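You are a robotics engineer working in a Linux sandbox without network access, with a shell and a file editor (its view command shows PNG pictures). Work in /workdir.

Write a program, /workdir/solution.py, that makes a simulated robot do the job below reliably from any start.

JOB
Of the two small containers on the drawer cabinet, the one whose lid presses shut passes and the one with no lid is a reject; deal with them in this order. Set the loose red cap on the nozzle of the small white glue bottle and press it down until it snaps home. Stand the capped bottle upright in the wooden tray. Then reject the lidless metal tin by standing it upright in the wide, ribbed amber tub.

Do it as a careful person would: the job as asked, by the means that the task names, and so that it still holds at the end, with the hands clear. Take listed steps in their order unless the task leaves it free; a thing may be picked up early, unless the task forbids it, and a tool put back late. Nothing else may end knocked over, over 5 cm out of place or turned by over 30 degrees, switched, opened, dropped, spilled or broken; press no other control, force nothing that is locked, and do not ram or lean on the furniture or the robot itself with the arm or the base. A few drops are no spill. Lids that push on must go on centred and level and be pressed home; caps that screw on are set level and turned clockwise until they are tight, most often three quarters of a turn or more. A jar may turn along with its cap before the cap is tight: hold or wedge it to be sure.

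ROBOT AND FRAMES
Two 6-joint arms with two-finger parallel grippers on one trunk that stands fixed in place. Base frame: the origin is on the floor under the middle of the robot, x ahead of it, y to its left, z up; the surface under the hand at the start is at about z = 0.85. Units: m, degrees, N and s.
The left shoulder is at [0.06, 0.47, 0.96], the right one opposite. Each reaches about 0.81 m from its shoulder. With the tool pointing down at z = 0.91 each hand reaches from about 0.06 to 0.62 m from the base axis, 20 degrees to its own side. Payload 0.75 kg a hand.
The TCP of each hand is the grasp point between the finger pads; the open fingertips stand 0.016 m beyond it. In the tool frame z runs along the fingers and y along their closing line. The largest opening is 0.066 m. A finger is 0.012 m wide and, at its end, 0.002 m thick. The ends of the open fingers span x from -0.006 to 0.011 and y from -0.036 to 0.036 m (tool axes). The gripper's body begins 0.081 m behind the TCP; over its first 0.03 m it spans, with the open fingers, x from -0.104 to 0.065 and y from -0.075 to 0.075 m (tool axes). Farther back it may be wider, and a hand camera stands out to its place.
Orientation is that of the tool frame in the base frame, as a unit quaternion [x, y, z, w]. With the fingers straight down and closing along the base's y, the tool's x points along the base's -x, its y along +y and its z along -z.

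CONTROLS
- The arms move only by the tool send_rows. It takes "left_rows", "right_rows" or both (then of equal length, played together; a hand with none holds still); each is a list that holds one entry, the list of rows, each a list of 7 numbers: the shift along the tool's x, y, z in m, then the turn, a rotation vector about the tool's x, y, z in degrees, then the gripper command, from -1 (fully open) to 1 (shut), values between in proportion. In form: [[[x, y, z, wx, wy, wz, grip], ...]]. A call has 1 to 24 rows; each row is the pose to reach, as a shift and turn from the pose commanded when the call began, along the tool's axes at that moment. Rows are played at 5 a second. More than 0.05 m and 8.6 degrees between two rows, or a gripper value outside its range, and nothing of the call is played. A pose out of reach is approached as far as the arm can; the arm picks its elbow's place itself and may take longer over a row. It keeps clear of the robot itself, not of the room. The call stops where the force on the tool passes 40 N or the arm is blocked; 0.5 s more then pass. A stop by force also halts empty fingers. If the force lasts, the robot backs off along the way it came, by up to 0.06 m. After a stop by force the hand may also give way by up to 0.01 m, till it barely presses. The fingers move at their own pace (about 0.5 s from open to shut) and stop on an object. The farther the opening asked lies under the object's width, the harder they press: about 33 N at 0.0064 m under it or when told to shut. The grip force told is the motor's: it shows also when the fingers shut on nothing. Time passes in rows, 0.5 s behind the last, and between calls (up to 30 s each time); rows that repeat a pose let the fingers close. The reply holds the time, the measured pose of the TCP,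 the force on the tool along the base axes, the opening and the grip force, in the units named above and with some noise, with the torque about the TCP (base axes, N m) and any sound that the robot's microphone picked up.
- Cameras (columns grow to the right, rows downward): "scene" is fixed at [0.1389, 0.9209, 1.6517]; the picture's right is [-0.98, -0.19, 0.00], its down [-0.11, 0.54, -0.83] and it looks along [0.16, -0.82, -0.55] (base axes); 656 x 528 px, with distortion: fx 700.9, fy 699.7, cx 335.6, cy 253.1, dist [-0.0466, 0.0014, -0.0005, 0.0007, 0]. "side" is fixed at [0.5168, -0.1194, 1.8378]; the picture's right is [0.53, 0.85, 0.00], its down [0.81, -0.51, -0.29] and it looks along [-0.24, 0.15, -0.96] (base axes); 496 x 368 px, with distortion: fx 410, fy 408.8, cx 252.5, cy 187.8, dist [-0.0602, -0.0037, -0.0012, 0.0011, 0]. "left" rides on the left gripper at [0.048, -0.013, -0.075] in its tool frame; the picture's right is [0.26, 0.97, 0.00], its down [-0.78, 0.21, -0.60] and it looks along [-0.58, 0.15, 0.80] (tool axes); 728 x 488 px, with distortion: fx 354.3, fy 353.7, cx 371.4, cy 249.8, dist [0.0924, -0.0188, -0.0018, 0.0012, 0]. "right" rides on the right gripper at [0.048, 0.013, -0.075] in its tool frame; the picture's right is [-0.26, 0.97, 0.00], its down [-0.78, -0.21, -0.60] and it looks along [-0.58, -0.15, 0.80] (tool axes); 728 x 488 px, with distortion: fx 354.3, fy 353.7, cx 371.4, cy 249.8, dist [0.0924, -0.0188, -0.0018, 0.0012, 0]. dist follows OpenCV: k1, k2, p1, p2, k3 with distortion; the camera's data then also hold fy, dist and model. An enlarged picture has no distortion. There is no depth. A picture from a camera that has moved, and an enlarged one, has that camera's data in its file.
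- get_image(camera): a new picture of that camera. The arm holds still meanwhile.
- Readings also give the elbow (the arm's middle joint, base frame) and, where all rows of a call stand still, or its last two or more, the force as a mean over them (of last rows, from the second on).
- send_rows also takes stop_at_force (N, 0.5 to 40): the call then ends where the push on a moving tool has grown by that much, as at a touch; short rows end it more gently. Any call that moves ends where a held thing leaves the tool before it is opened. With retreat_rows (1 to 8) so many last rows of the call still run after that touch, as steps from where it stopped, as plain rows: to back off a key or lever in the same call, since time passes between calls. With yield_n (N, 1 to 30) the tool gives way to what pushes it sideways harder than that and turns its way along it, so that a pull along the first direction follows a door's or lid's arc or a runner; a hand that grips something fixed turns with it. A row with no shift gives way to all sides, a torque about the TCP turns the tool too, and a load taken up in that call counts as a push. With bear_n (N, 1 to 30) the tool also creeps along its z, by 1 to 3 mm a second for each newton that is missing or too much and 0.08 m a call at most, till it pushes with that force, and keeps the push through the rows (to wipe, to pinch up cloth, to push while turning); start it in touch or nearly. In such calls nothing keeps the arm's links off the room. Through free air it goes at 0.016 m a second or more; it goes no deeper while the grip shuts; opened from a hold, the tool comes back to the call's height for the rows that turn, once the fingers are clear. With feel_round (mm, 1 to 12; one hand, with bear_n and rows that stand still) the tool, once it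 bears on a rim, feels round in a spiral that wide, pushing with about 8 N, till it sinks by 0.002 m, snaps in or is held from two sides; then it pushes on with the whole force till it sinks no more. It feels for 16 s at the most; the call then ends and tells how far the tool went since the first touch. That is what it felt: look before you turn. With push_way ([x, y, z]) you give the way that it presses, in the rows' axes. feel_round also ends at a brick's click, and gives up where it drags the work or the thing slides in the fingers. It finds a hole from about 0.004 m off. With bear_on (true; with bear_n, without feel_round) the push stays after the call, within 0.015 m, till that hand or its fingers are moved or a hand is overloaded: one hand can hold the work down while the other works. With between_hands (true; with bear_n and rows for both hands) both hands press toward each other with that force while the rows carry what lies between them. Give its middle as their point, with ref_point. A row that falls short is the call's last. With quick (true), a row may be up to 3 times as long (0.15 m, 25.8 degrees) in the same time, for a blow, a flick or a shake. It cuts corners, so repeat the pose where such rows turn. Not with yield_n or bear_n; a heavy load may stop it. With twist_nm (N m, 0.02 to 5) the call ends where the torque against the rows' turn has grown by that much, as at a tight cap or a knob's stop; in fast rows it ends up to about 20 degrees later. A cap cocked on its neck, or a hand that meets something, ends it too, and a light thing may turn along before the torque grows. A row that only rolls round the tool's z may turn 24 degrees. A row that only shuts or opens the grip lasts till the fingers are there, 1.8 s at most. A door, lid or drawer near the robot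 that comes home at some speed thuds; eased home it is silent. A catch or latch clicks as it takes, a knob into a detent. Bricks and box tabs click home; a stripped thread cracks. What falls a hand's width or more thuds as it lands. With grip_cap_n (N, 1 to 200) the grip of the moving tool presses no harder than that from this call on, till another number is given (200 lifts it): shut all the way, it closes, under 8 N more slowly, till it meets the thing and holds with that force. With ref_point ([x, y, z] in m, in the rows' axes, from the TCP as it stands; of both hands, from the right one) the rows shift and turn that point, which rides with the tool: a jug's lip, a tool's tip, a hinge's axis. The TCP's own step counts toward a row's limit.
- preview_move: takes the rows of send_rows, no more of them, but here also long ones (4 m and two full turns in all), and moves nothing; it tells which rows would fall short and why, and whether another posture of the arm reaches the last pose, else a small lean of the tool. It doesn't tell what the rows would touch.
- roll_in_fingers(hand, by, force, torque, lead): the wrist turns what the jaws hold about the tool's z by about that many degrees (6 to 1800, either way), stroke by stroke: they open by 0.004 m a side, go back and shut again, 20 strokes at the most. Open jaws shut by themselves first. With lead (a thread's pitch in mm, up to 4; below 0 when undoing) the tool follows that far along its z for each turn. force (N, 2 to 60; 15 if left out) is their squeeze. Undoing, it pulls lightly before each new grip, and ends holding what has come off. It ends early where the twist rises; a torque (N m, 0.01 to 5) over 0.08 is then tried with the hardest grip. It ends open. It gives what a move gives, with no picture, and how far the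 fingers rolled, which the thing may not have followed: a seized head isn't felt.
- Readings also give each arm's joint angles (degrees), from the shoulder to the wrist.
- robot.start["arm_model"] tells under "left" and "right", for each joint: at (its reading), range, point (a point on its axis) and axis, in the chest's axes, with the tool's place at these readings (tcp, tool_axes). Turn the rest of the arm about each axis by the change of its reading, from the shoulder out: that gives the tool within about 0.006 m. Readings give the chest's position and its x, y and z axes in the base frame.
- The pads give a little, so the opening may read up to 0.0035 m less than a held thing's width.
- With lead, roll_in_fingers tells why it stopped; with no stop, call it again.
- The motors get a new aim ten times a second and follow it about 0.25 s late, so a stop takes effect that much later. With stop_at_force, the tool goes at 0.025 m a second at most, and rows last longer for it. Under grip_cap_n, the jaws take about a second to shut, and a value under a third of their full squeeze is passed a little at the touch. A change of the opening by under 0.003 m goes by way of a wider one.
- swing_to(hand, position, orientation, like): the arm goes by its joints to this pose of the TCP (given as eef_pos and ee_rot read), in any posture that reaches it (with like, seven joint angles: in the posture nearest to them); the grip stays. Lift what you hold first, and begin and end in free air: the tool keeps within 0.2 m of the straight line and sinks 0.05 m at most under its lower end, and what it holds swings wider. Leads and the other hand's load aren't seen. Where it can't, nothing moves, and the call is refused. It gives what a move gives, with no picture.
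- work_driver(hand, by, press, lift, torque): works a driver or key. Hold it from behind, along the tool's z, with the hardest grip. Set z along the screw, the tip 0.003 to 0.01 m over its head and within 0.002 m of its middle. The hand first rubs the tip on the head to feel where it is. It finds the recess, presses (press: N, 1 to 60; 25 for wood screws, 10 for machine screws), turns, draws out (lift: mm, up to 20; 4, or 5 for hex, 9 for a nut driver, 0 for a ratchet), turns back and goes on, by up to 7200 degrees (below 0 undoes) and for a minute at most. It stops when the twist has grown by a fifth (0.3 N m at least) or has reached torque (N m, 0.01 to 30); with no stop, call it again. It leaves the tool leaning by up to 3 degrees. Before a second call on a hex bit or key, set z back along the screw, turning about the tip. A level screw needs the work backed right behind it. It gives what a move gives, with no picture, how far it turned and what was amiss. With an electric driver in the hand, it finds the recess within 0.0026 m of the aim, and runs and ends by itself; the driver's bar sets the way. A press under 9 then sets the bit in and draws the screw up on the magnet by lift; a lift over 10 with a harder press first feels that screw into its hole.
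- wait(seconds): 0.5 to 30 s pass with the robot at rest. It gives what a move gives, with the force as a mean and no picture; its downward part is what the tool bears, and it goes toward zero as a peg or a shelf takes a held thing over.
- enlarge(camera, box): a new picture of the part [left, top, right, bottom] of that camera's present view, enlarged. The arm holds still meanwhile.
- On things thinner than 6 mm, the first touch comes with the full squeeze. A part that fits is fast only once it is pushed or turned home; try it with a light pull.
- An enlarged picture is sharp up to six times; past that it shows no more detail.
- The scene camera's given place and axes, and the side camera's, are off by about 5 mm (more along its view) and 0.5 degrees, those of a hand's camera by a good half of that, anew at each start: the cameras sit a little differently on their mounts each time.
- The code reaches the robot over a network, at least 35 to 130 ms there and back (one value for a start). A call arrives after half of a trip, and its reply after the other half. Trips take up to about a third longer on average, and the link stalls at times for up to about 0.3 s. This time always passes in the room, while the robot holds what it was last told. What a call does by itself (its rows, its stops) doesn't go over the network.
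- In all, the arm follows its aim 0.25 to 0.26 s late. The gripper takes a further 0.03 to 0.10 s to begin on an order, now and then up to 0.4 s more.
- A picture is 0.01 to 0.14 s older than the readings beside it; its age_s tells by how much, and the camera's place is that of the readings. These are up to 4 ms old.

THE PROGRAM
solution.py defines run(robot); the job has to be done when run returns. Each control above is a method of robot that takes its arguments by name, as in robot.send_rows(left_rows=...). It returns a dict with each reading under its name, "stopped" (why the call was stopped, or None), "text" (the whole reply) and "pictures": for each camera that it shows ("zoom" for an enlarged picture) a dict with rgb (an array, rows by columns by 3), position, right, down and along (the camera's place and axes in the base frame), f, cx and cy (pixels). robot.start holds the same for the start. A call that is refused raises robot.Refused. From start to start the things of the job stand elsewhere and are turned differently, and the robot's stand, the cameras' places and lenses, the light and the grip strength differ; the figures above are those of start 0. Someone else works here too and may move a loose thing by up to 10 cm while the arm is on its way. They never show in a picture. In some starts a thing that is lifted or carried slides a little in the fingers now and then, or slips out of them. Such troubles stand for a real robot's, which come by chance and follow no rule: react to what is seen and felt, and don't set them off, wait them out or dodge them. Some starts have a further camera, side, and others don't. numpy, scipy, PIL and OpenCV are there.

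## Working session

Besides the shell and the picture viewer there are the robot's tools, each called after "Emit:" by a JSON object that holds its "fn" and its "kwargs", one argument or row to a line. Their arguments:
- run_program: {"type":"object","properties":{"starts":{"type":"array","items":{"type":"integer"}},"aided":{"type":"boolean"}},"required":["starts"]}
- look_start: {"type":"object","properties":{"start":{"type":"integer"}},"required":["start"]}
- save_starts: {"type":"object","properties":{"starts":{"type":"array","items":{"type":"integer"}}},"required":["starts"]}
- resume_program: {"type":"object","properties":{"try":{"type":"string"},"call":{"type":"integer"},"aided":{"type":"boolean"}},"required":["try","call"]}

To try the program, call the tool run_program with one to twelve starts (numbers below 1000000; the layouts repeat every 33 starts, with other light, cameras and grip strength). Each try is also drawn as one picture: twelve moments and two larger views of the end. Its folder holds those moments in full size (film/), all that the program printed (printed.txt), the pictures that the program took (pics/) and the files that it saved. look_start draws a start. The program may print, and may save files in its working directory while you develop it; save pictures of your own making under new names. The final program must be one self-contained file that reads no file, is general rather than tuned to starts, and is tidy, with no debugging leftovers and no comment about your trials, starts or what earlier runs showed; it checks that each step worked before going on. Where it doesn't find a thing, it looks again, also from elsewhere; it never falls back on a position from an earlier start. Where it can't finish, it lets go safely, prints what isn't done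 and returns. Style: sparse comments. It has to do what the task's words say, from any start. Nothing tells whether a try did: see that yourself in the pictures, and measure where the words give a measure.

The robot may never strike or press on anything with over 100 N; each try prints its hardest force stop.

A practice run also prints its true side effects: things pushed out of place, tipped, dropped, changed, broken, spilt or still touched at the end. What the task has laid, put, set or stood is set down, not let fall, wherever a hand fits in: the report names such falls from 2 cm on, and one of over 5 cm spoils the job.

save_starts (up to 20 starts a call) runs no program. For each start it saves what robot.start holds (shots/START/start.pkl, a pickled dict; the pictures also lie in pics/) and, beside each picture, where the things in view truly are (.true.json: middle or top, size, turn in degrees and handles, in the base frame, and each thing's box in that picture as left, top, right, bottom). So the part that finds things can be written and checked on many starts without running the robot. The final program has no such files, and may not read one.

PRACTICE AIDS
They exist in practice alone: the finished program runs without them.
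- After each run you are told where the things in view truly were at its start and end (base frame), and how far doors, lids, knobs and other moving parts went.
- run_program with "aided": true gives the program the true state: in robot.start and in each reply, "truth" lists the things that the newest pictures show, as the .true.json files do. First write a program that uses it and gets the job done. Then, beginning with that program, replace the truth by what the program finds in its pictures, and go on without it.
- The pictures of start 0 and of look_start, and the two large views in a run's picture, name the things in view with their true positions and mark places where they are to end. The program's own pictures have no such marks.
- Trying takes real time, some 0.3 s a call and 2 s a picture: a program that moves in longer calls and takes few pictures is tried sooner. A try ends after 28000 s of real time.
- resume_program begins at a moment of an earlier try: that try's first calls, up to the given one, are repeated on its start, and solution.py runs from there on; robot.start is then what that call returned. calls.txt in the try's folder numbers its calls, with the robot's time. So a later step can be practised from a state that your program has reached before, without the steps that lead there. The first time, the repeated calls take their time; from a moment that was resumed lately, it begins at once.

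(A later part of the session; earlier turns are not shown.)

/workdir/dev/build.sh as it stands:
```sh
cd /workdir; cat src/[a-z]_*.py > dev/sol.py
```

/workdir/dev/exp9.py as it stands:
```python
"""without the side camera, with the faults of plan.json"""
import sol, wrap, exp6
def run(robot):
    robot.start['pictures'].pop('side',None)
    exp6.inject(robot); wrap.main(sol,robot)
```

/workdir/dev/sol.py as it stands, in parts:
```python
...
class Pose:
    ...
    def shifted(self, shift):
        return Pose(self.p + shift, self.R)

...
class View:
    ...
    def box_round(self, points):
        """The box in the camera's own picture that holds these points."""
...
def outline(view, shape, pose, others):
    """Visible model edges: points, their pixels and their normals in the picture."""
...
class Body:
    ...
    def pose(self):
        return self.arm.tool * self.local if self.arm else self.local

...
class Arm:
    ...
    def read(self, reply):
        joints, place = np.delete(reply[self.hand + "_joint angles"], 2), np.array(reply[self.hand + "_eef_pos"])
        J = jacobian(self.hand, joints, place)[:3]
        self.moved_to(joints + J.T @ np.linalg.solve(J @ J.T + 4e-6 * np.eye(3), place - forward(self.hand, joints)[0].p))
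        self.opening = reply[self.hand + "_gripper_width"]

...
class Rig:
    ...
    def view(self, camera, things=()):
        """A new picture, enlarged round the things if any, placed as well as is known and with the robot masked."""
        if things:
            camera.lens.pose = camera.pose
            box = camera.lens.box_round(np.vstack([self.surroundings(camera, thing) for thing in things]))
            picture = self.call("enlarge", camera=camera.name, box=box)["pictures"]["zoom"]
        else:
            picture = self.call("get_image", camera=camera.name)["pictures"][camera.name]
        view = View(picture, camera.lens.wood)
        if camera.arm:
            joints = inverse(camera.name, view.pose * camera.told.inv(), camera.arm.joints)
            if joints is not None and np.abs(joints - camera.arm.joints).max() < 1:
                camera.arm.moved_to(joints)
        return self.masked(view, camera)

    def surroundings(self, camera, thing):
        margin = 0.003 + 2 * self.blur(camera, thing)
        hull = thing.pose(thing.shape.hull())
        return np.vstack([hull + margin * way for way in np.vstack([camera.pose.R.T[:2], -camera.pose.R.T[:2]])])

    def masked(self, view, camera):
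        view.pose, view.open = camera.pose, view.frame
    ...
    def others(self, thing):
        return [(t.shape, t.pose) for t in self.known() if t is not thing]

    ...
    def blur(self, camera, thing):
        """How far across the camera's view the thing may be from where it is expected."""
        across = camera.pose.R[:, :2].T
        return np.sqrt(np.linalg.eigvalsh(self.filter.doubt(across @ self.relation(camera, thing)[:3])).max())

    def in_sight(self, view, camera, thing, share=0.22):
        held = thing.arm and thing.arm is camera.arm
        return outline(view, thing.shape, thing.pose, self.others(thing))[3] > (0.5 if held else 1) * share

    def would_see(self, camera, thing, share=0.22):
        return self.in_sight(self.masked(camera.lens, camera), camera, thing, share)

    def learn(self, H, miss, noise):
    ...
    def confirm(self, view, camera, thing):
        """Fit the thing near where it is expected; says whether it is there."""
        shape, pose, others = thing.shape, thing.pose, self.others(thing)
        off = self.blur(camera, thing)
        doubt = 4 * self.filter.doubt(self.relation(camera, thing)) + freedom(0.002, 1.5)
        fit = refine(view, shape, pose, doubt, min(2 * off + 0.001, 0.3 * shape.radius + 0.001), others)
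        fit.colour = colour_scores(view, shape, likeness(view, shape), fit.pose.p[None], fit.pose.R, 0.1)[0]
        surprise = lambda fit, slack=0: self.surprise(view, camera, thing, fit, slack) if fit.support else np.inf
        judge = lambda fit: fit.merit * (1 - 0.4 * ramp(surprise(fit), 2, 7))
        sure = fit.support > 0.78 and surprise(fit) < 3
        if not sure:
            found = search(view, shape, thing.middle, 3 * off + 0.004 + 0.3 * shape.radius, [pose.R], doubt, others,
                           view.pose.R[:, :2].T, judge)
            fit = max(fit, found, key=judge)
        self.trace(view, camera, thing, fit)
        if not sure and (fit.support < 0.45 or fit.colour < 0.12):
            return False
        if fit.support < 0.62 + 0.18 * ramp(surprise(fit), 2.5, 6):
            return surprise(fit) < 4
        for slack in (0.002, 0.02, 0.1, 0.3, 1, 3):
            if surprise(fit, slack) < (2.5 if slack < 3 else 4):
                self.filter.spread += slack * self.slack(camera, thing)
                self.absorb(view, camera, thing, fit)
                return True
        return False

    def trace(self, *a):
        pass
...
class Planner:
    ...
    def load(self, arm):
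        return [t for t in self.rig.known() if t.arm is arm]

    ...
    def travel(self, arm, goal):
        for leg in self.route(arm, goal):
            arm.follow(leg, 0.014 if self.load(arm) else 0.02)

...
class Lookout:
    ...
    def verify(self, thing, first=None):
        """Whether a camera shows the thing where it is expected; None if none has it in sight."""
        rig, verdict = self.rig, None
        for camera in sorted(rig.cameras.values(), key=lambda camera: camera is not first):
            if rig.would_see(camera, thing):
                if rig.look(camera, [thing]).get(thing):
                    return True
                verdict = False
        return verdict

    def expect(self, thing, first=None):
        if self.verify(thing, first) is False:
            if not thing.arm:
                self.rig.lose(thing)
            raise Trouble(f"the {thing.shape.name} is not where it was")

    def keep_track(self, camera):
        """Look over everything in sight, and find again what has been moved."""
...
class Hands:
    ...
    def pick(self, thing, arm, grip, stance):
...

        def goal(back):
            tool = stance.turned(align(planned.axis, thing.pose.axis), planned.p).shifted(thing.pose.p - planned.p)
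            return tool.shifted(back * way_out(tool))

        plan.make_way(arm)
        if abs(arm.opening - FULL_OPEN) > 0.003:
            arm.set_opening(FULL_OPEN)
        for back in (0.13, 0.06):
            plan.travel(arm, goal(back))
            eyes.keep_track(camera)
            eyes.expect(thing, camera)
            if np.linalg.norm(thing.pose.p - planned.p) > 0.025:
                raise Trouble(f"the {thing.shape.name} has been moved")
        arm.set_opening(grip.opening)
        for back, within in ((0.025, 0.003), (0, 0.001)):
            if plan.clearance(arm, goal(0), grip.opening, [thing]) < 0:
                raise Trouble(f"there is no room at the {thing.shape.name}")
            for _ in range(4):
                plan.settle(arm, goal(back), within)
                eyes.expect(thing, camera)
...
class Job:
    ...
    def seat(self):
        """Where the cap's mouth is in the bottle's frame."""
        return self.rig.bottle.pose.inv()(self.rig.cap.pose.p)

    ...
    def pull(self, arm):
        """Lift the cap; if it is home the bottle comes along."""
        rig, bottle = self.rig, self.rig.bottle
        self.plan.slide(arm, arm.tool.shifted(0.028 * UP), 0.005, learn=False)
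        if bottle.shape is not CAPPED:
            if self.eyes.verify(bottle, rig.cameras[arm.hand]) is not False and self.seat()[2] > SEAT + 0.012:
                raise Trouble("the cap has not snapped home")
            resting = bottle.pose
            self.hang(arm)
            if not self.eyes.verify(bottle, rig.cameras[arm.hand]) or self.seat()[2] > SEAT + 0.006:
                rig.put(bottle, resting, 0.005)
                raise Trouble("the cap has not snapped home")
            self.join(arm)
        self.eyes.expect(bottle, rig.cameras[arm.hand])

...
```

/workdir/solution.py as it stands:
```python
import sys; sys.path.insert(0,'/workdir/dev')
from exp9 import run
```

```bash
cd /workdir; sed 's/  */ /g' runs/039_start80/log.txt | cut -c1-140 | head -90
```

```text
[0] >> survey t=1
 [2] scene f675 tub s0.86/0.74 c1.00 v1.00 at [556.4 196.8 905.1] [ 0. -0. 1.]
 [3] scene f1302 tub s0.82/0.74 c1.00 v1.00 miss [-0.7 0.4 -2. ] [0.1 0.2 0.5] z0.2
 [3] scene f675 tray s0.88/0.73 c0.69 v1.00 at [ 524.4 -124.5 874.3] [-0. -0. 1.]
 [4] scene f1717 tray s0.82/0.74 c0.67 v1.00 miss [ 1.5 -4.7 -2.2] [ 0.1 0.2 -0.4] z0.3
 [4] scene f675 tin s0.88/0.82 c0.94 v1.00 at [372.4 214.6 899.2] [ 0. -0. 1.]
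 [5] scene f2209 tin s0.89/0.81 c0.92 v1.00 miss [-0.1 1. 2. ] [0.3 0.1 5.1] z0.5
 [5] scene f675 bottle s0.90/0.65 c0.53 v0.33 at [571.4 49.3 901.2] [-0. 0. 1.]
 [6] scene f3100 bottle s0.89/0.71 c0.53 v0.35 miss [ 0.6 -0.5 1.7] [-1.2 -0.6 0. ] z0.9
 [6] scene f675 cap s0.25/0.17 c0.00 v0.77 at [588.6 -22.3 862.4] [0. 0. 1.]
 [6] left f354 tub s0.91/0.83 c1.00 v0.99 miss [-3.9 14.8 0.9] [-0.4 0. 3. ] z0.7
 [6] left f354 tin s0.78/0.70 c0.76 v1.00 miss [-0.4 -7.8 -1.4] [-0.6 0.6 -7.9] z1.3
 [6] left f354 bottle s0.83/0.67 c1.00 v1.00 miss [ 4.7 -1.6 -6.1] [1. 1.5 2.2] z1.0
 [6] right f354 tray s0.97/0.87 c0.79 v1.00 miss [10.1 11.6 2. ] [-1.5 -0.7 5.1] z1.4
 [6] right f354 bottle s0.94/0.83 c1.00 v0.44 miss [-0.8 1.4 -0.7] [-0.3 0.9 -3.7] z0.4
[6] << survey None tub[-0.9 3.2 0.5] tray[ 0.1 4.1 -0. ] tin[-1.7 2.9 -0. ] bottle[-0.9 3.9 -0. ]
 [7] scene f4398 cap s0.06/0.03 c0.00 v1.00 miss [ 1.9 -1.3 0.4] [-1.8 2.2 0.1] z0.6
 [8] left f2338 cap s0.30/0.03 c0.00 v1.00 miss [ 1.8 -3.4 -3.1] [5.3 4.5 0.3] z0.9
 [9] right f2354 cap s0.02/0.01 c0.00 v0.52 miss [ 2.6 -1.4 -3.1] [-0.4 0.2 -0. ] z0.4
[9] >> locate cap t=22
 [10] scene f675 cap s0.44/0.37 c0.00 v0.94 at [575.6 -17.2 861.3] [0. 0. 1.]
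 [11] left f354 cap s1.00/0.85 c1.00 v1.00 at [424.5 106. 832.7] [ 0. -0. 1.]
 [12] left f2334 cap s0.98/0.85 c1.00 v1.00 miss [ -7.5 0.8 -14.9] [ 0.3 1.4 -0.9] z2.6
[12] << locate cap True tub[-0.3 2.9 0.5] tray[ 0.5 3.1 -0. ] tin[-1.5 2.9 -0. ] bottle[-0.2 2.9 -0. ] cap[-1.1 3.6 0.1]
[12] >> cap_bottle t=24
[12] choose cap 0.0071 left 40.0 [ 61.4 35.9 82. -43.2 69.8 109.7]
[12] >> pick cap t=24
 [15] left f354 tub s0.66/0.50 c0.89 v0.77 miss [-2. 1.7 4.2] [-0.1 0.1 7.8] z0.7
 [15] left f354 tin s0.90/0.76 c0.76 v0.79 miss [-1.3 -2.1 0.8] [-0.5 0.3 -2.4] z0.6
 [15] left f354 bottle s0.83/0.74 c1.00 v0.69 miss [-1.1 -0.4 -0.7] [0.3 0.7 4.8] z0.6
 [15] left f354 cap s1.00/0.93 c1.00 v0.19 miss [ 4.3 2.3 -6.2] [ 0. -1.7 0. ] z0.4
[16] Trouble: the cap is not where it was
[16] error Trouble
[16] >> recover t=27
[18] << recover None tub[-0.4 2.3 0.6] tray[ 0.7 2.5 -0. ] tin[-1.5 1.8 -0. ] bottle[-0.2 2.3 -0. ]
 [19] scene f4398 cap s0.04/0.03 c0.00 v1.00 miss [0.9 0.9 3.3] [-0.9 3.2 -0. ] z0.8
 [20] right f2346 cap s0.04/0.02 c0.00 v1.00 miss [ 1.1 0.1 -2.8] [ 1.8 -2.9 0.1] z0.2
[20] >> locate cap t=31
 [21] scene f675 cap s0.86/0.54 c0.00 v0.10 at [415.1 110.6 862. ] [ 0. -0. 1.]
 [21] scene f675 cap s0.36/0.30 c0.00 v0.94 at [573.9 -16. 862.1] [-0. -0. 1.]
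 [22] left cap none
 [22] left cap none
 [23] right cap none
 [23] right cap none
 [25] left f354 cap s1.00/0.85 c1.00 v1.00 at [420.1 96.4 834.3] [ 0. -0. 1.]
 [26] left f1847 cap s0.95/0.84 c1.00 v1.00 miss [-6.5 4.5 -9.9] [ 0.2 0.2 -2.2] z1.2
[26] << locate cap True tub[-0.3 2. 0.6] tray[ 0.7 2.2 -0. ] tin[-1.4 1.6 -0. ] bottle[-0.1 1.9 -0. ] cap[ 3.3 -2.7 0.1]
[26] >> cap_bottle t=35
[26] choose cap 0.0087 left 45.0 [ 62.7 34.1 88. -51.9 63.1 109.6]
[26] >> pick cap t=36
 [28] left f354 tub s0.62/0.38 c0.91 v0.93 miss [ 0.2 -1.4 5. ] [-0.5 -0.8 9.1] z0.5
 [28] left f354 tin s0.93/0.86 c0.74 v0.80 miss [-0.8 -0.6 2. ] [-0.4 0.8 8.6] z0.8
 [28] left f354 bottle s0.89/0.76 c1.00 v0.64 miss [-0.9 -0.2 -0.4] [0.1 1.2 3.5] z0.6
 [29] scene f4413 cap s0.63/0.29 c0.00 v0.14 miss [-4.1 3.2 -0.1] [-2.6 5. 0. ] z0.8
[29] Trouble: the cap is not where it was
[29] error Trouble
[29] >> recover t=41
[31] << recover None tub[-0.2 2.1 0.6] tray[ 0.8 2.2 -0. ] tin[-1.3 1.6 -0. ] bottle[-0. 2. -0.]
 [32] scene f4398 cap s0.06/0.05 c0.00 v1.00 miss [-1.1 4.2 5.5] [ 3.6 5.3 -0.3] z0.7
 [33] right f2344 cap s0.06/0.05 c0.00 v1.00 miss [-0.6 1.1 -2. ] [ 1.2 1.4 -0. ] z0.3
[33] >> locate cap t=44
 [34] scene f675 cap s0.20/0.02 c0.00 v0.37 at [417.7 98.8 862.2] [-0. -0. 1.]
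 [34] scene f675 cap s0.43/0.31 c0.00 v0.94 at [576. -17.4 862.3] [0. 0. 1.]
 [35] left cap none
 [35] left f354 cap s0.59/0.37 c0.00 v0.67 at [593.7 -23.5 851.8] [0. 0.2 1. ]
 [36] right cap none
 [36] right cap none
 [38] left f354 cap s1.00/0.85 c1.00 v1.00 at [420.9 97. 832.7] [ 0. -0. 1.]
 [39] left f1792 cap s0.96/0.84 c1.00 v1.00 miss [ -6.8 4.4 -10.3] [ 0.2 -0. -2.4] z1.2
[39] << locate cap True tub[-0.1 2. 0.6] tray[ 0.9 2.1 -0. ] tin[-1.2 1.5 -0. ] bottle[ 0.1 1.9 -0. ] cap[ 3.9 -2.4 0.1]
[39] >> cap_bottle t=48
[39] choose cap 0.0087 left 45.0 [ 62.6 34.1 88. -51.9 63. 109.5]
[39] >> pick cap t=48
 [41] left f354 tub s0.60/0.36 c0.90 v0.93 miss [ 0.2 -1.4 5.1] [-0.5 -0.8 11.8] z0.5
 [41] left f354 tin s0.93/0.86 c0.74 v0.79 miss [ 0.5 -1.7 4.2] [-0.8 0.1 1.3] z0.8
 [41] left f354 bottle s0.90/0.79 c1.00 v0.64 miss [-1.9 -1. -0.5] [0.5 1.1 8.6] z0.7
 [42] scene f4413 cap s0.63/0.29 c0.00 v0.14 miss [-3.9 1.6 -1.5] [-1.7 4. 0. ] z0.7
[42] Trouble: the cap is not where it was
[42] error Trouble
[42] >> recover t=53
[44] << recover None tub[-0. 2. 0.6] tray[ 0.9 2.2 -0. ] tin[-1.1 1.5 0. ] bottle[0.1 1.9 0. ]
 [45] scene f4398 cap s0.06/0.04 c0.00 v1.00 miss [ 3.6 -4.4 -3. ] [ 1. 5.6 -0.2] z0.8
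 [46] right f2344 cap s0.04/0.03 c0.00 v1.00 miss [-3.5 -2.6 -0.8] [-2.6 -2.4 0. ] z0.6
[46] >> locate cap t=55
 [47] scene f675 cap s0.29/0.02 c0.00 v0.27 at [416.6 101.3 862.2] [-0. -0. 1.]
 [47] scene f675 cap s0.34/0.29 c0.00 v0.97 at [577. -19.4 861.5] [0. 0. 1.]
 [48] left cap none
 [48] left f354 cap s0.49/0.29 c0.00 v0.61 at [593.5 -23.5 852. ] [0. 0.2 1. ]
 [49] right cap none
 [49] right cap none
```

```bash
cd /workdir; cp -r src src_old7; python - <<'E'
import re
def sub(f,a,b):
    s=open(f).read(); assert s.count(a)==1,(f,a,s.count(a)); open(f,'w').write(s.replace(a,b))
g='src/g_rig.py'
sub(g,'''            box = camera.lens.box_round(np.vstack([self.surroundings(camera, thing) for thing in things]))
''','''            box = camera.lens.box_round(np.vstack([thing.pose(thing.shape.hull()) + shift
                                                   for thing in things for shift in self.leeway(camera, thing)]))
''')
sub(g,'''    def surroundings(self, camera, thing):
        margin = 0.003 + 2 * self.blur(camera, thing)
        hull = thing.pose(thing.shape.hull())
        return np.vstack([hull + margin * way for way in np.vstack([camera.pose.R.T[:2], -camera.pose.R.T[:2]])])

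''','')
sub(g,'''    def in_sight(self, view, camera, thing, share=0.22):
        held = thing.arm and thing.arm is camera.arm
        return outline(view, thing.shape, thing.pose, self.others(thing))[3] > (0.5 if held else 1) * share

    def would_see(self, camera, thing, share=0.22):
        return self.in_sight(self.masked(camera.lens, camera), camera, thing, share)
''','''    def leeway(self, camera, thing, most=1.0):
        """The shifts across the camera's view, four ways, by which the thing may be off its place."""
        return min(0.003 + 2 * self.blur(camera, thing), most) * np.vstack([camera.pose.R.T[:2], -camera.pose.R.T[:2]])

    def in_sight(self, view, camera, thing, share=0.22, shift=0):
        held = thing.arm and thing.arm is camera.arm
        return outline(view, thing.shape, thing.pose.shifted(shift), self.others(thing))[3] > (0.5 if held else 1) * share

    def would_see(self, camera, thing, share=0.22):
        return self.in_sight(self.masked(camera.lens, camera), camera, thing, share)

    def must_see(self, camera, thing):
        """Whether the camera has the thing in sight even if it is a little off its place."""
        view = self.masked(camera.lens, camera)
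        return all(self.in_sight(view, camera, thing, shift=shift) for shift in self.leeway(camera, thing, 0.012))
''')
j='src/i_job.py'
sub(j,'''None if none has it in sight."""''','''None if none has it well in sight."""''')
sub(j,'''                    return True
                verdict = False
''','''                    return True
                if thing.arm or rig.must_see(camera, thing):
                    verdict = False
''')
sub(j,'''        for back in (0.13, 0.06):
            plan.travel(arm, goal(back))
            eyes.keep_track(camera)
            eyes.expect(thing, camera)
''','''        for back, check in ((0.13, eyes.verify), (0.06, eyes.expect)):
            plan.travel(arm, goal(back))
            eyes.keep_track(camera)
            check(thing, camera)
''')
sub(j,'''rig.cameras[arm.hand]) is not False and self.seat()''','''rig.cameras[arm.hand]) and self.seat()''')
E
grep -n "def shifted" -A3 src/a_geom.py; grep -n surroundings -r src dev/*.py | grep -v fallback | grep -v sol.py
```

```text
76:    def shifted(self, shift):
77-        return Pose(self.p + shift, self.R)
78-
79-    def turned(self, R, about):
```

```bash
cd /workdir; sh dev/build.sh; cat dev/plan.json; printf "import sys; sys.path.insert(0,'/workdir/dev')\nfrom exp9 import run\n" > solution.py; python -c "
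import sys; sys.path.insert(0,'dev'); import sol; print('ok')"
```

```text
{}
ok
```

Emit:
{"fn": "run_program", "kwargs": {
  "starts": [80,113,140,186,137,47],
  "aided": true
}}

```text
start 80: the program ran to its end; ended at 195 s after 100 calls; force stops 0; side effects: none; picture: runs/040_start80/film.png
truly, at the start (base frame, m): labelled thin-glue bottle middle [0.577, 0.04, 0.902], turned -136.0 degrees; wooden tray top [0.53, -0.137, 0.858], turned 88.0 degrees; swab tin middle [0.377, 0.207, 0.9], turned -50.0 degrees; wax tub top [0.56, 0.191, 0.862], turned -92.0 degrees; nozzle cap middle [0.41, 0.103, 0.862], turned 90.0 degrees; wooden tray middle [0.53, -0.137, 0.875], turned 90.0 degrees; amber glue tub middle [0.56, 0.191, 0.907], turned -92.0 degrees; lid middle [0.53, 0.47, 1.033], turned -100.0 degrees
truly, at the end (base frame, m): labelled thin-glue bottle middle [0.513, -0.123, 0.91], turned -148.0 degrees; wooden tray top [0.53, -0.137, 0.858], turned 88.0 degrees; swab tin middle [0.564, 0.178, 0.912], turned -32.0 degrees; wax tub top [0.56, 0.191, 0.862], turned -92.0 degrees; nozzle cap middle [0.513, -0.123, 0.953], turned 10.0 degrees; lid middle [0.53, 0.47, 1.033], turned -100.0 degrees
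truly, parts that move: top abrasives cabinet drawer slides from 0 (shut) to 385 (open) mm: 0 at the start, 0 to 0 on the way, 0 at the end; second abrasives cabinet drawer slides from 0 (shut) to 385 (open) mm: 0 at the start, 0 to 0 on the way, 0 at the end
[46] SOUND snap

start 113: the program ran to its end; ended at 198 s after 96 calls; force stops 0; side effects: none; picture: runs/040_start113/film.png
truly, at the start (base frame, m): labelled thin-glue bottle middle [0.577, 0.04, 0.902], turned -136.0 degrees; wooden tray top [0.53, -0.137, 0.858], turned 88.0 degrees; swab tin middle [0.377, 0.207, 0.9], turned -50.0 degrees; wax tub top [0.56, 0.191, 0.862], turned -92.0 degrees; nozzle cap middle [0.41, 0.103, 0.862], turned 90.0 degrees; amber glue tub middle [0.56, 0.191, 0.907], turned -92.0 degrees; wooden tray middle [0.53, -0.137, 0.875], turned 90.0 degrees; lid middle [0.53, 0.47, 1.033], turned -100.0 degrees; wood-glue bottle middle [0.53, 0.47, 0.944], turned -100.0 degrees
truly, at the end (base frame, m): labelled thin-glue bottle middle [0.5, -0.107, 0.91], turned -177.0 degrees; wooden tray top [0.53, -0.137, 0.858], turned 88.0 degrees; swab tin middle [0.564, 0.179, 0.912], turned -22.0 degrees; wax tub top [0.561, 0.191, 0.862], turned -92.0 degrees; nozzle cap middle [0.5, -0.107, 0.953], turned 20.0 degrees; lid middle [0.53, 0.47, 1.033], turned -100.0 degrees
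truly, parts that move: top abrasives cabinet drawer slides from 0 (shut) to 385 (open) mm: 0 at the start, 0 to 0 on the way, 0 at the end; second abrasives cabinet drawer slides from 0 (shut) to 385 (open) mm: 0 at the start, 0 to 0 on the way, 0 at the end
[42] SOUND snap

start 140: the program ran to its end; ended at 220 s after 104 calls; force stops 0; side effects: none; picture: runs/040_start140/film.png
truly, at the start (base frame, m): labelled thin-glue bottle middle [0.306, -0.184, 0.902], turned -31.0 degrees; wooden tray top [0.446, -0.24, 0.858], turned 88.0 degrees; swab tin middle [0.313, 0.083, 0.9], turned 85.0 degrees; wax tub top [0.508, 0.064, 0.862], turned -16.0 degrees; nozzle cap middle [0.326, 0.0, 0.862], turned 90.0 degrees; wooden tray middle [0.446, -0.24, 0.875], turned 90.0 degrees; amber glue tub middle [0.508, 0.064, 0.907], turned -16.0 degrees; teaspoon middle [0.646, -0.33, 0.857], turned 90.0 degrees; lid middle [0.48, 0.42, 1.033], turned -100.0 degrees; wood-glue bottle middle [0.48, 0.42, 0.944], turned -100.0 degrees
truly, at the end (base frame, m): labelled thin-glue bottle middle [0.448, -0.238, 0.91], turned -50.0 degrees; wooden tray top [0.446, -0.24, 0.858], turned 88.0 degrees; swab tin middle [0.508, 0.05, 0.912], turned 109.0 degrees; wax tub top [0.508, 0.064, 0.862], turned -17.0 degrees; nozzle cap middle [0.448, -0.238, 0.953], turned 51.0 degrees; lid middle [0.48, 0.42, 1.033], turned -100.0 degrees; wooden tray middle [0.446, -0.24, 0.875], turned 90.0 degrees; wood-glue bottle middle [0.48, 0.42, 0.944], turned -100.0 degrees; amber glue tub middle [0.508, 0.064, 0.907], turned -17.0 degrees
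truly, parts that move: top abrasives cabinet drawer slides from 0 (shut) to 385 (open) mm: 0 at the start, 0 to 0 on the way, 0 at the end; second abrasives cabinet drawer slides from 0 (shut) to 385 (open) mm: 0 at the start, 0 to 0 on the way, 0 at the end
[44] SOUND snap

start 186: the program ran to its end; ended at 201 s after 95 calls; force stops 0; side effects: none; picture: runs/040_start186/film.png
truly, at the start (base frame, m): labelled thin-glue bottle middle [0.446, -0.116, 0.902], turned -72.0 degrees; wooden tray top [0.417, -0.29, 0.858], turned 88.0 degrees; swab tin middle [0.302, 0.091, 0.9], turned 176.0 degrees; wax tub top [0.478, 0.065, 0.862], turned -68.0 degrees; nozzle cap middle [0.297, -0.05, 0.862], turned 90.0 degrees; amber glue tub middle [0.478, 0.065, 0.907], turned -68.0 degrees; wooden tray middle [0.417, -0.29, 0.875], turned 90.0 degrees; lid middle [0.48, 0.37, 1.033], turned -100.0 degrees; wood-glue bottle middle [0.48, 0.37, 0.944], turned -100.0 degrees; top abrasives cabinet drawer middle [0.471, -0.13, 0.719], slid to 0.0 (shut 0.0, open 0.385); teaspoon middle [0.617, -0.38, 0.857], turned 90.0 degrees
truly, at the end (base frame, m): labelled thin-glue bottle middle [0.419, -0.287, 0.91], turned -82.0 degrees; wooden tray top [0.417, -0.29, 0.858], turned 88.0 degrees; swab tin middle [0.491, 0.062, 0.912], turned 178.0 degrees; wax tub top [0.478, 0.065, 0.862], turned -68.0 degrees; nozzle cap middle [0.419, -0.287, 0.953], turned 59.0 degrees; wooden tray middle [0.417, -0.29, 0.875], turned 90.0 degrees; lid middle [0.48, 0.37, 1.033], turned -100.0 degrees; wood-glue bottle middle [0.48, 0.37, 0.944], turned -100.0 degrees; amber glue tub middle [0.478, 0.065, 0.907], turned -68.0 degrees
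truly, parts that move: top abrasives cabinet drawer slides from 0 (shut) to 385 (open) mm: 0 at the start, 0 to 0 on the way, 0 at the end; second abrasives cabinet drawer slides from 0 (shut) to 385 (open) mm: 0 at the start, 0 to 0 on the way, 0 at the end
[42] SOUND snap

start 137: the program ran to its end; ended at 233 s after 104 calls; force stops 0; side effects: none; picture: runs/040_start137/film.png
truly, at the start (base frame, m): labelled thin-glue bottle middle [0.495, -0.096, 0.902], turned -3.0 degrees; wooden tray top [0.439, -0.24, 0.858], turned 88.0 degrees; swab tin middle [0.311, 0.109, 0.9], turned -139.0 degrees; wax tub top [0.513, 0.044, 0.862], turned -175.0 degrees; nozzle cap middle [0.319, 0.0, 0.862], turned 90.0 degrees; wooden tray middle [0.439, -0.24, 0.875], turned 90.0 degrees; amber glue tub middle [0.513, 0.044, 0.907], turned -175.0 degrees; lid middle [0.48, 0.42, 1.033], turned -100.0 degrees; wood-glue bottle middle [0.48, 0.42, 0.944], turned -100.0 degrees; top abrasives cabinet drawer middle [0.471, -0.08, 0.719], slid to 0.0 (shut 0.0, open 0.385)
truly, at the end (base frame, m): labelled thin-glue bottle middle [0.442, -0.237, 0.91], turned -13.0 degrees; wooden tray top [0.439, -0.24, 0.858], turned 88.0 degrees; swab tin middle [0.516, 0.032, 0.912], turned -119.0 degrees; wax tub top [0.514, 0.043, 0.862], turned -175.0 degrees; nozzle cap middle [0.442, -0.237, 0.953], turned 59.0 degrees; wooden tray middle [0.439, -0.24, 0.875], turned 90.0 degrees; lid middle [0.48, 0.42, 1.033], turned -100.0 degrees; wood-glue bottle middle [0.48, 0.42, 0.944], turned -100.0 degrees
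truly, parts that move: top abrasives cabinet drawer slides from 0 (shut) to 385 (open) mm: 0 at the start, 0 to 0 on the way, 0 at the end; second abrasives cabinet drawer slides from 0 (shut) to 385 (open) mm: 0 at the start, 0 to 0 on the way, 0 at the end
[48] SOUND snap

start 47: the program ran to its end; ended at 216 s after 100 calls; force stops 0; side effects: none; picture: runs/040_start47/film.png
truly, at the start (base frame, m): labelled thin-glue bottle middle [0.577, 0.04, 0.902], turned -136.0 degrees; wooden tray top [0.53, -0.137, 0.858], turned 88.0 degrees; swab tin middle [0.377, 0.207, 0.9], turned -50.0 degrees; wax tub top [0.56, 0.191, 0.862], turned -92.0 degrees; nozzle cap middle [0.41, 0.103, 0.862], turned 90.0 degrees; amber glue tub middle [0.56, 0.191, 0.907], turned -92.0 degrees; wooden tray middle [0.53, -0.137, 0.875], turned 90.0 degrees; lid middle [0.53, 0.47, 1.033], turned -100.0 degrees; wood-glue bottle middle [0.53, 0.47, 0.944], turned -100.0 degrees
truly, at the end (base frame, m): labelled thin-glue bottle middle [0.508, -0.118, 0.91], turned -147.0 degrees; wooden tray top [0.53, -0.137, 0.858], turned 88.0 degrees; swab tin middle [0.552, 0.178, 0.912], turned -32.0 degrees; wax tub top [0.56, 0.191, 0.862], turned -92.0 degrees; nozzle cap middle [0.508, -0.118, 0.953], turned 9.0 degrees; lid middle [0.53, 0.47, 1.033], turned -100.0 degrees
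truly, parts that move: top abrasives cabinet drawer slides from 0 (shut) to 385 (open) mm: 0 at the start, 0 to 0 on the way, 0 at the end; second abrasives cabinet drawer slides from 0 (shut) to 385 (open) mm: 0 at the start, 0 to 0 on the way, 0 at the end
[44] SOUND snap
```

```bash
cd /workdir; cat > dev/t_slip.py <<'E'
import pickle,glob,sys,re,numpy as np
np.set_printoptions(precision=3,suppress=True,linewidth=200)
for d in sorted(glob.glob('runs/03[4789]_*')+glob.glob('runs/040_*')):
    try: log=pickle.load(open(d+'/log.pkl','rb'))
    except Exception as e: continue
    txt=open(d+'/log.txt').read()
    out=[]
    for m in re.finditer(r'\[(\d+)\] choose tin (\S+) (\w+) (\S+)(?:.|\n)*?\[(\d+)\] grip (\S+) (\S+)',txt):
        hand=m.group(3); i=int(m.group(5)); s=f'{hand[0]} tilt{float(m.group(4)):.0f} w{float(m.group(6))*1e3:.1f}/{float(m.group(7))*1e3:.1f} F{log[i][2][hand+"_finger_force"]:.0f}'
        for j in range(i+1,min(i+8,len(log))):
            n,k,o,_=log[j]
            if n=='send_rows':
                s+=f' |{len(k.get(hand+"_rows",[[0]])[0])}r w{o[hand+"_gripper_width"]*1e3:.1f}'+(' STOP' if o['stopped'] else '')
        out.append(s)
    print(d[5:], out[0] if out else '')
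E
python dev/t_slip.py
```

```text
034_start102 l tilt30 w4.4/4.7 F21 |9r w4.4 |15r w4.4 |23r w4.4 |6r w4.4
034_start104 l tilt30 w4.5/4.7 F27 |9r w4.4 |15r w0.1 STOP |3r w17.8
034_start106 l tilt50 w4.1/5.5 F21 |9r w4.1 |15r w4.1 |19r w4.1 |6r w4.1
034_start107 l tilt30 w3.2/4.7 F33 |9r w3.2 |15r w3.2 |19r w3.2 |6r w3.2
034_start110 l tilt50 w4.6/5.5 F21 |9r w4.5 |15r w4.5 |23r w4.5 |6r w4.5
034_start113 l tilt25 w3.0/4.0 F33 |9r w3.0 |15r w3.0 |18r w3.0 |6r w3.0
034_start116 l tilt50 w4.1/5.5 F21 |9r w4.1 |15r w4.1 |19r w3.8 |6r w3.8
034_start117 l tilt45 w4.2/5.5 F33 |9r w4.2 |15r w4.2 |21r w3.8 |6r w3.8
034_start118 l tilt35 w5.0/5.5 F33 |9r w5.0 |15r w4.9 |24r w4.9 |6r w4.9
034_start119 l tilt30 w4.3/4.7 F21 |9r w4.3 |15r w4.3 |20r w4.3 |6r w4.3
034_start121 r tilt40 w4.6/5.5 F33 |9r w4.6 |15r w4.6 |21r w4.1 |6r w4.1
034_start99 l tilt30 w3.9/4.7 F22 |9r w4.0 |15r w4.0 |22r w4.0 |6r w4.0
037_start132 l tilt30 w4.3/4.7 F33 |9r w3.7 |15r w3.7 |22r w3.7 |6r w3.7
037_start133 l tilt40 w5.1/5.5 F33 |9r w4.8 |15r w4.8 |21r w4.8 |6r w4.8
037_start134 l tilt30 w3.6/4.7 F33 |9r w3.6 |15r w3.5 |16r w3.5 |6r w3.5
037_start135 l tilt30 w4.5/4.7 F33 |9r w4.5 |15r w4.5 |23r w4.5 |6r w4.5
037_start136 l tilt30 w4.5/4.7 F33 |9r w4.5 |13r w4.5 |22r w3.1
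037_start137 l tilt30 w3.3/4.7 F33 |9r w3.3 |15r w3.3 |15r w2.7 |6r w2.7
037_start138 l tilt40 w4.8/5.5 F33 |9r w4.8 |15r w4.8 |22r w4.7 |6r w4.6
037_start139 l tilt55 w4.2/5.5 F33 |9r w4.2 |15r w4.0 |21r w4.0 |6r w4.0
037_start140 l tilt30 w3.4/4.7 F33 |9r w3.5 |15r w3.5 |19r w3.4 |6r w3.4
037_start141 l tilt30 w4.4/4.7 F33 |9r w4.4 |15r w4.1 |21r w4.1 |6r w4.1
037_start142 l tilt35 w4.6/5.5 F33 |9r w4.5 |15r w4.5 |17r w4.8 |6r w4.8
037_start143 l tilt45 w4.8/5.5 F31 |9r w4.8 |14r w3.6 |22r w3.6 |6r w3.6
038_start144 l tilt40 w3.5/5.5 F24 |9r w3.5 |15r w3.5 |19r w3.5 |6r w3.5
038_start145 l tilt30 w4.2/4.7 F33 |9r w4.2 |15r w3.6 |21r w3.6 |6r w3.6
038_start146 l tilt25 w3.8/4.0 F30 |9r w3.8 |15r w3.8 |18r w3.8 |6r w3.8
038_start147 l tilt30 w4.2/4.7 F29 |9r w4.2 |15r w4.1 |24r w3.9 |6r w3.9
038_start148 l tilt40 w5.1/5.5 F33 |9r w5.1 |15r w5.1 |24r w4.8 |1r w4.8 |6r w4.8
038_start149 l tilt50 w4.7/5.5 F31 |9r w4.6 |15r w0.0 STOP |3r w18.4
038_start150 l tilt50 w4.3/5.5 F33 |9r w4.3 |15r w4.3 |21r w4.1 |6r w4.1
038_start151 l tilt35 w4.8/5.5 F34 |9r w4.8 |13r w4.7 |23r w4.7
038_start152 l tilt30 w4.6/4.7 F21 |9r w4.5 |15r w4.5 |20r w4.5 |6r w4.5
038_start153 l tilt25 w3.5/4.0 F33 |9r w3.5 |17r w3.5 |16r w3.5 |8r w2.8
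038_start154 r tilt40 w4.9/5.5 F23 |9r w4.9 |15r w4.8 |21r w4.8 |6r w4.8
038_start170 l tilt30 w3.6/4.7 F33 |9r w3.6 |15r w3.6 |16r w3.1 |6r w3.1
039_start107 l tilt30 w4.2/4.7 F33 |9r w4.2 |15r w4.2 |19r w4.2 |6r w4.2
039_start119 l tilt30 w4.6/4.7 F21 |9r w3.4 |15r w0.0 STOP |3r w18.1
039_start140 l tilt30 w3.6/4.7 F33 |9r w3.6 |15r w3.6 |18r w3.6 |6r w3.6
039_start143 l tilt50 w3.8/5.5 F31 |9r w3.7 |14r w3.7 |23r w3.5 |6r w3.5
039_start171 l tilt40 w4.9/5.5 F33 |9r w4.9 |15r w0.1 STOP |3r w18.0
039_start174 l tilt30 w3.3/4.7 F24 |9r w3.3 |15r w3.3 |22r w3.3 |6r w3.3
039_start177 l tilt40 w4.0/5.5 F27 |9r w4.0 |15r w0.1 STOP |3r w18.1
039_start179 l tilt25 w3.1/4.0 F27 |9r w3.1 |15r w3.1 |17r w3.1 |6r w3.1
039_start180 l tilt30 w3.7/4.7 F33 |9r w3.7 |15r w3.6 |23r w3.8 |6r w3.8
039_start186 l tilt30 w4.1/4.7 F22 |9r w4.1 |13r w4.1 |16r w4.1
039_start80 
039_start99 l tilt30 w3.5/4.7 F22 |9r w3.3 |15r w3.3 |20r w3.4 |6r w3.4
040_start113 l tilt25 w3.1/4.0 F33 |9r w3.1 |15r w3.1 |17r w3.1 |6r w3.1
040_start137 l tilt30 w3.4/4.7 F33 |9r w3.4 |15r w3.3 |20r w3.3 |6r w3.3
040_start140 l tilt30 w3.6/4.7 F33 |9r w3.6 |15r w3.6 |18r w3.6 |6r w3.6
040_start186 l tilt25 w3.6/4.0 F22 |9r w3.6 |15r w3.7 |19r w3.7 |6r w3.7
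040_start47 l tilt25 w2.9/4.0 F32 |9r w2.9 |15r w2.9 |17r w3.2 |6r w3.2
040_start80 l tilt25 w3.3/4.0 F33 |9r w2.9 |15r w2.9 |18r w2.9 |6r w2.9
```

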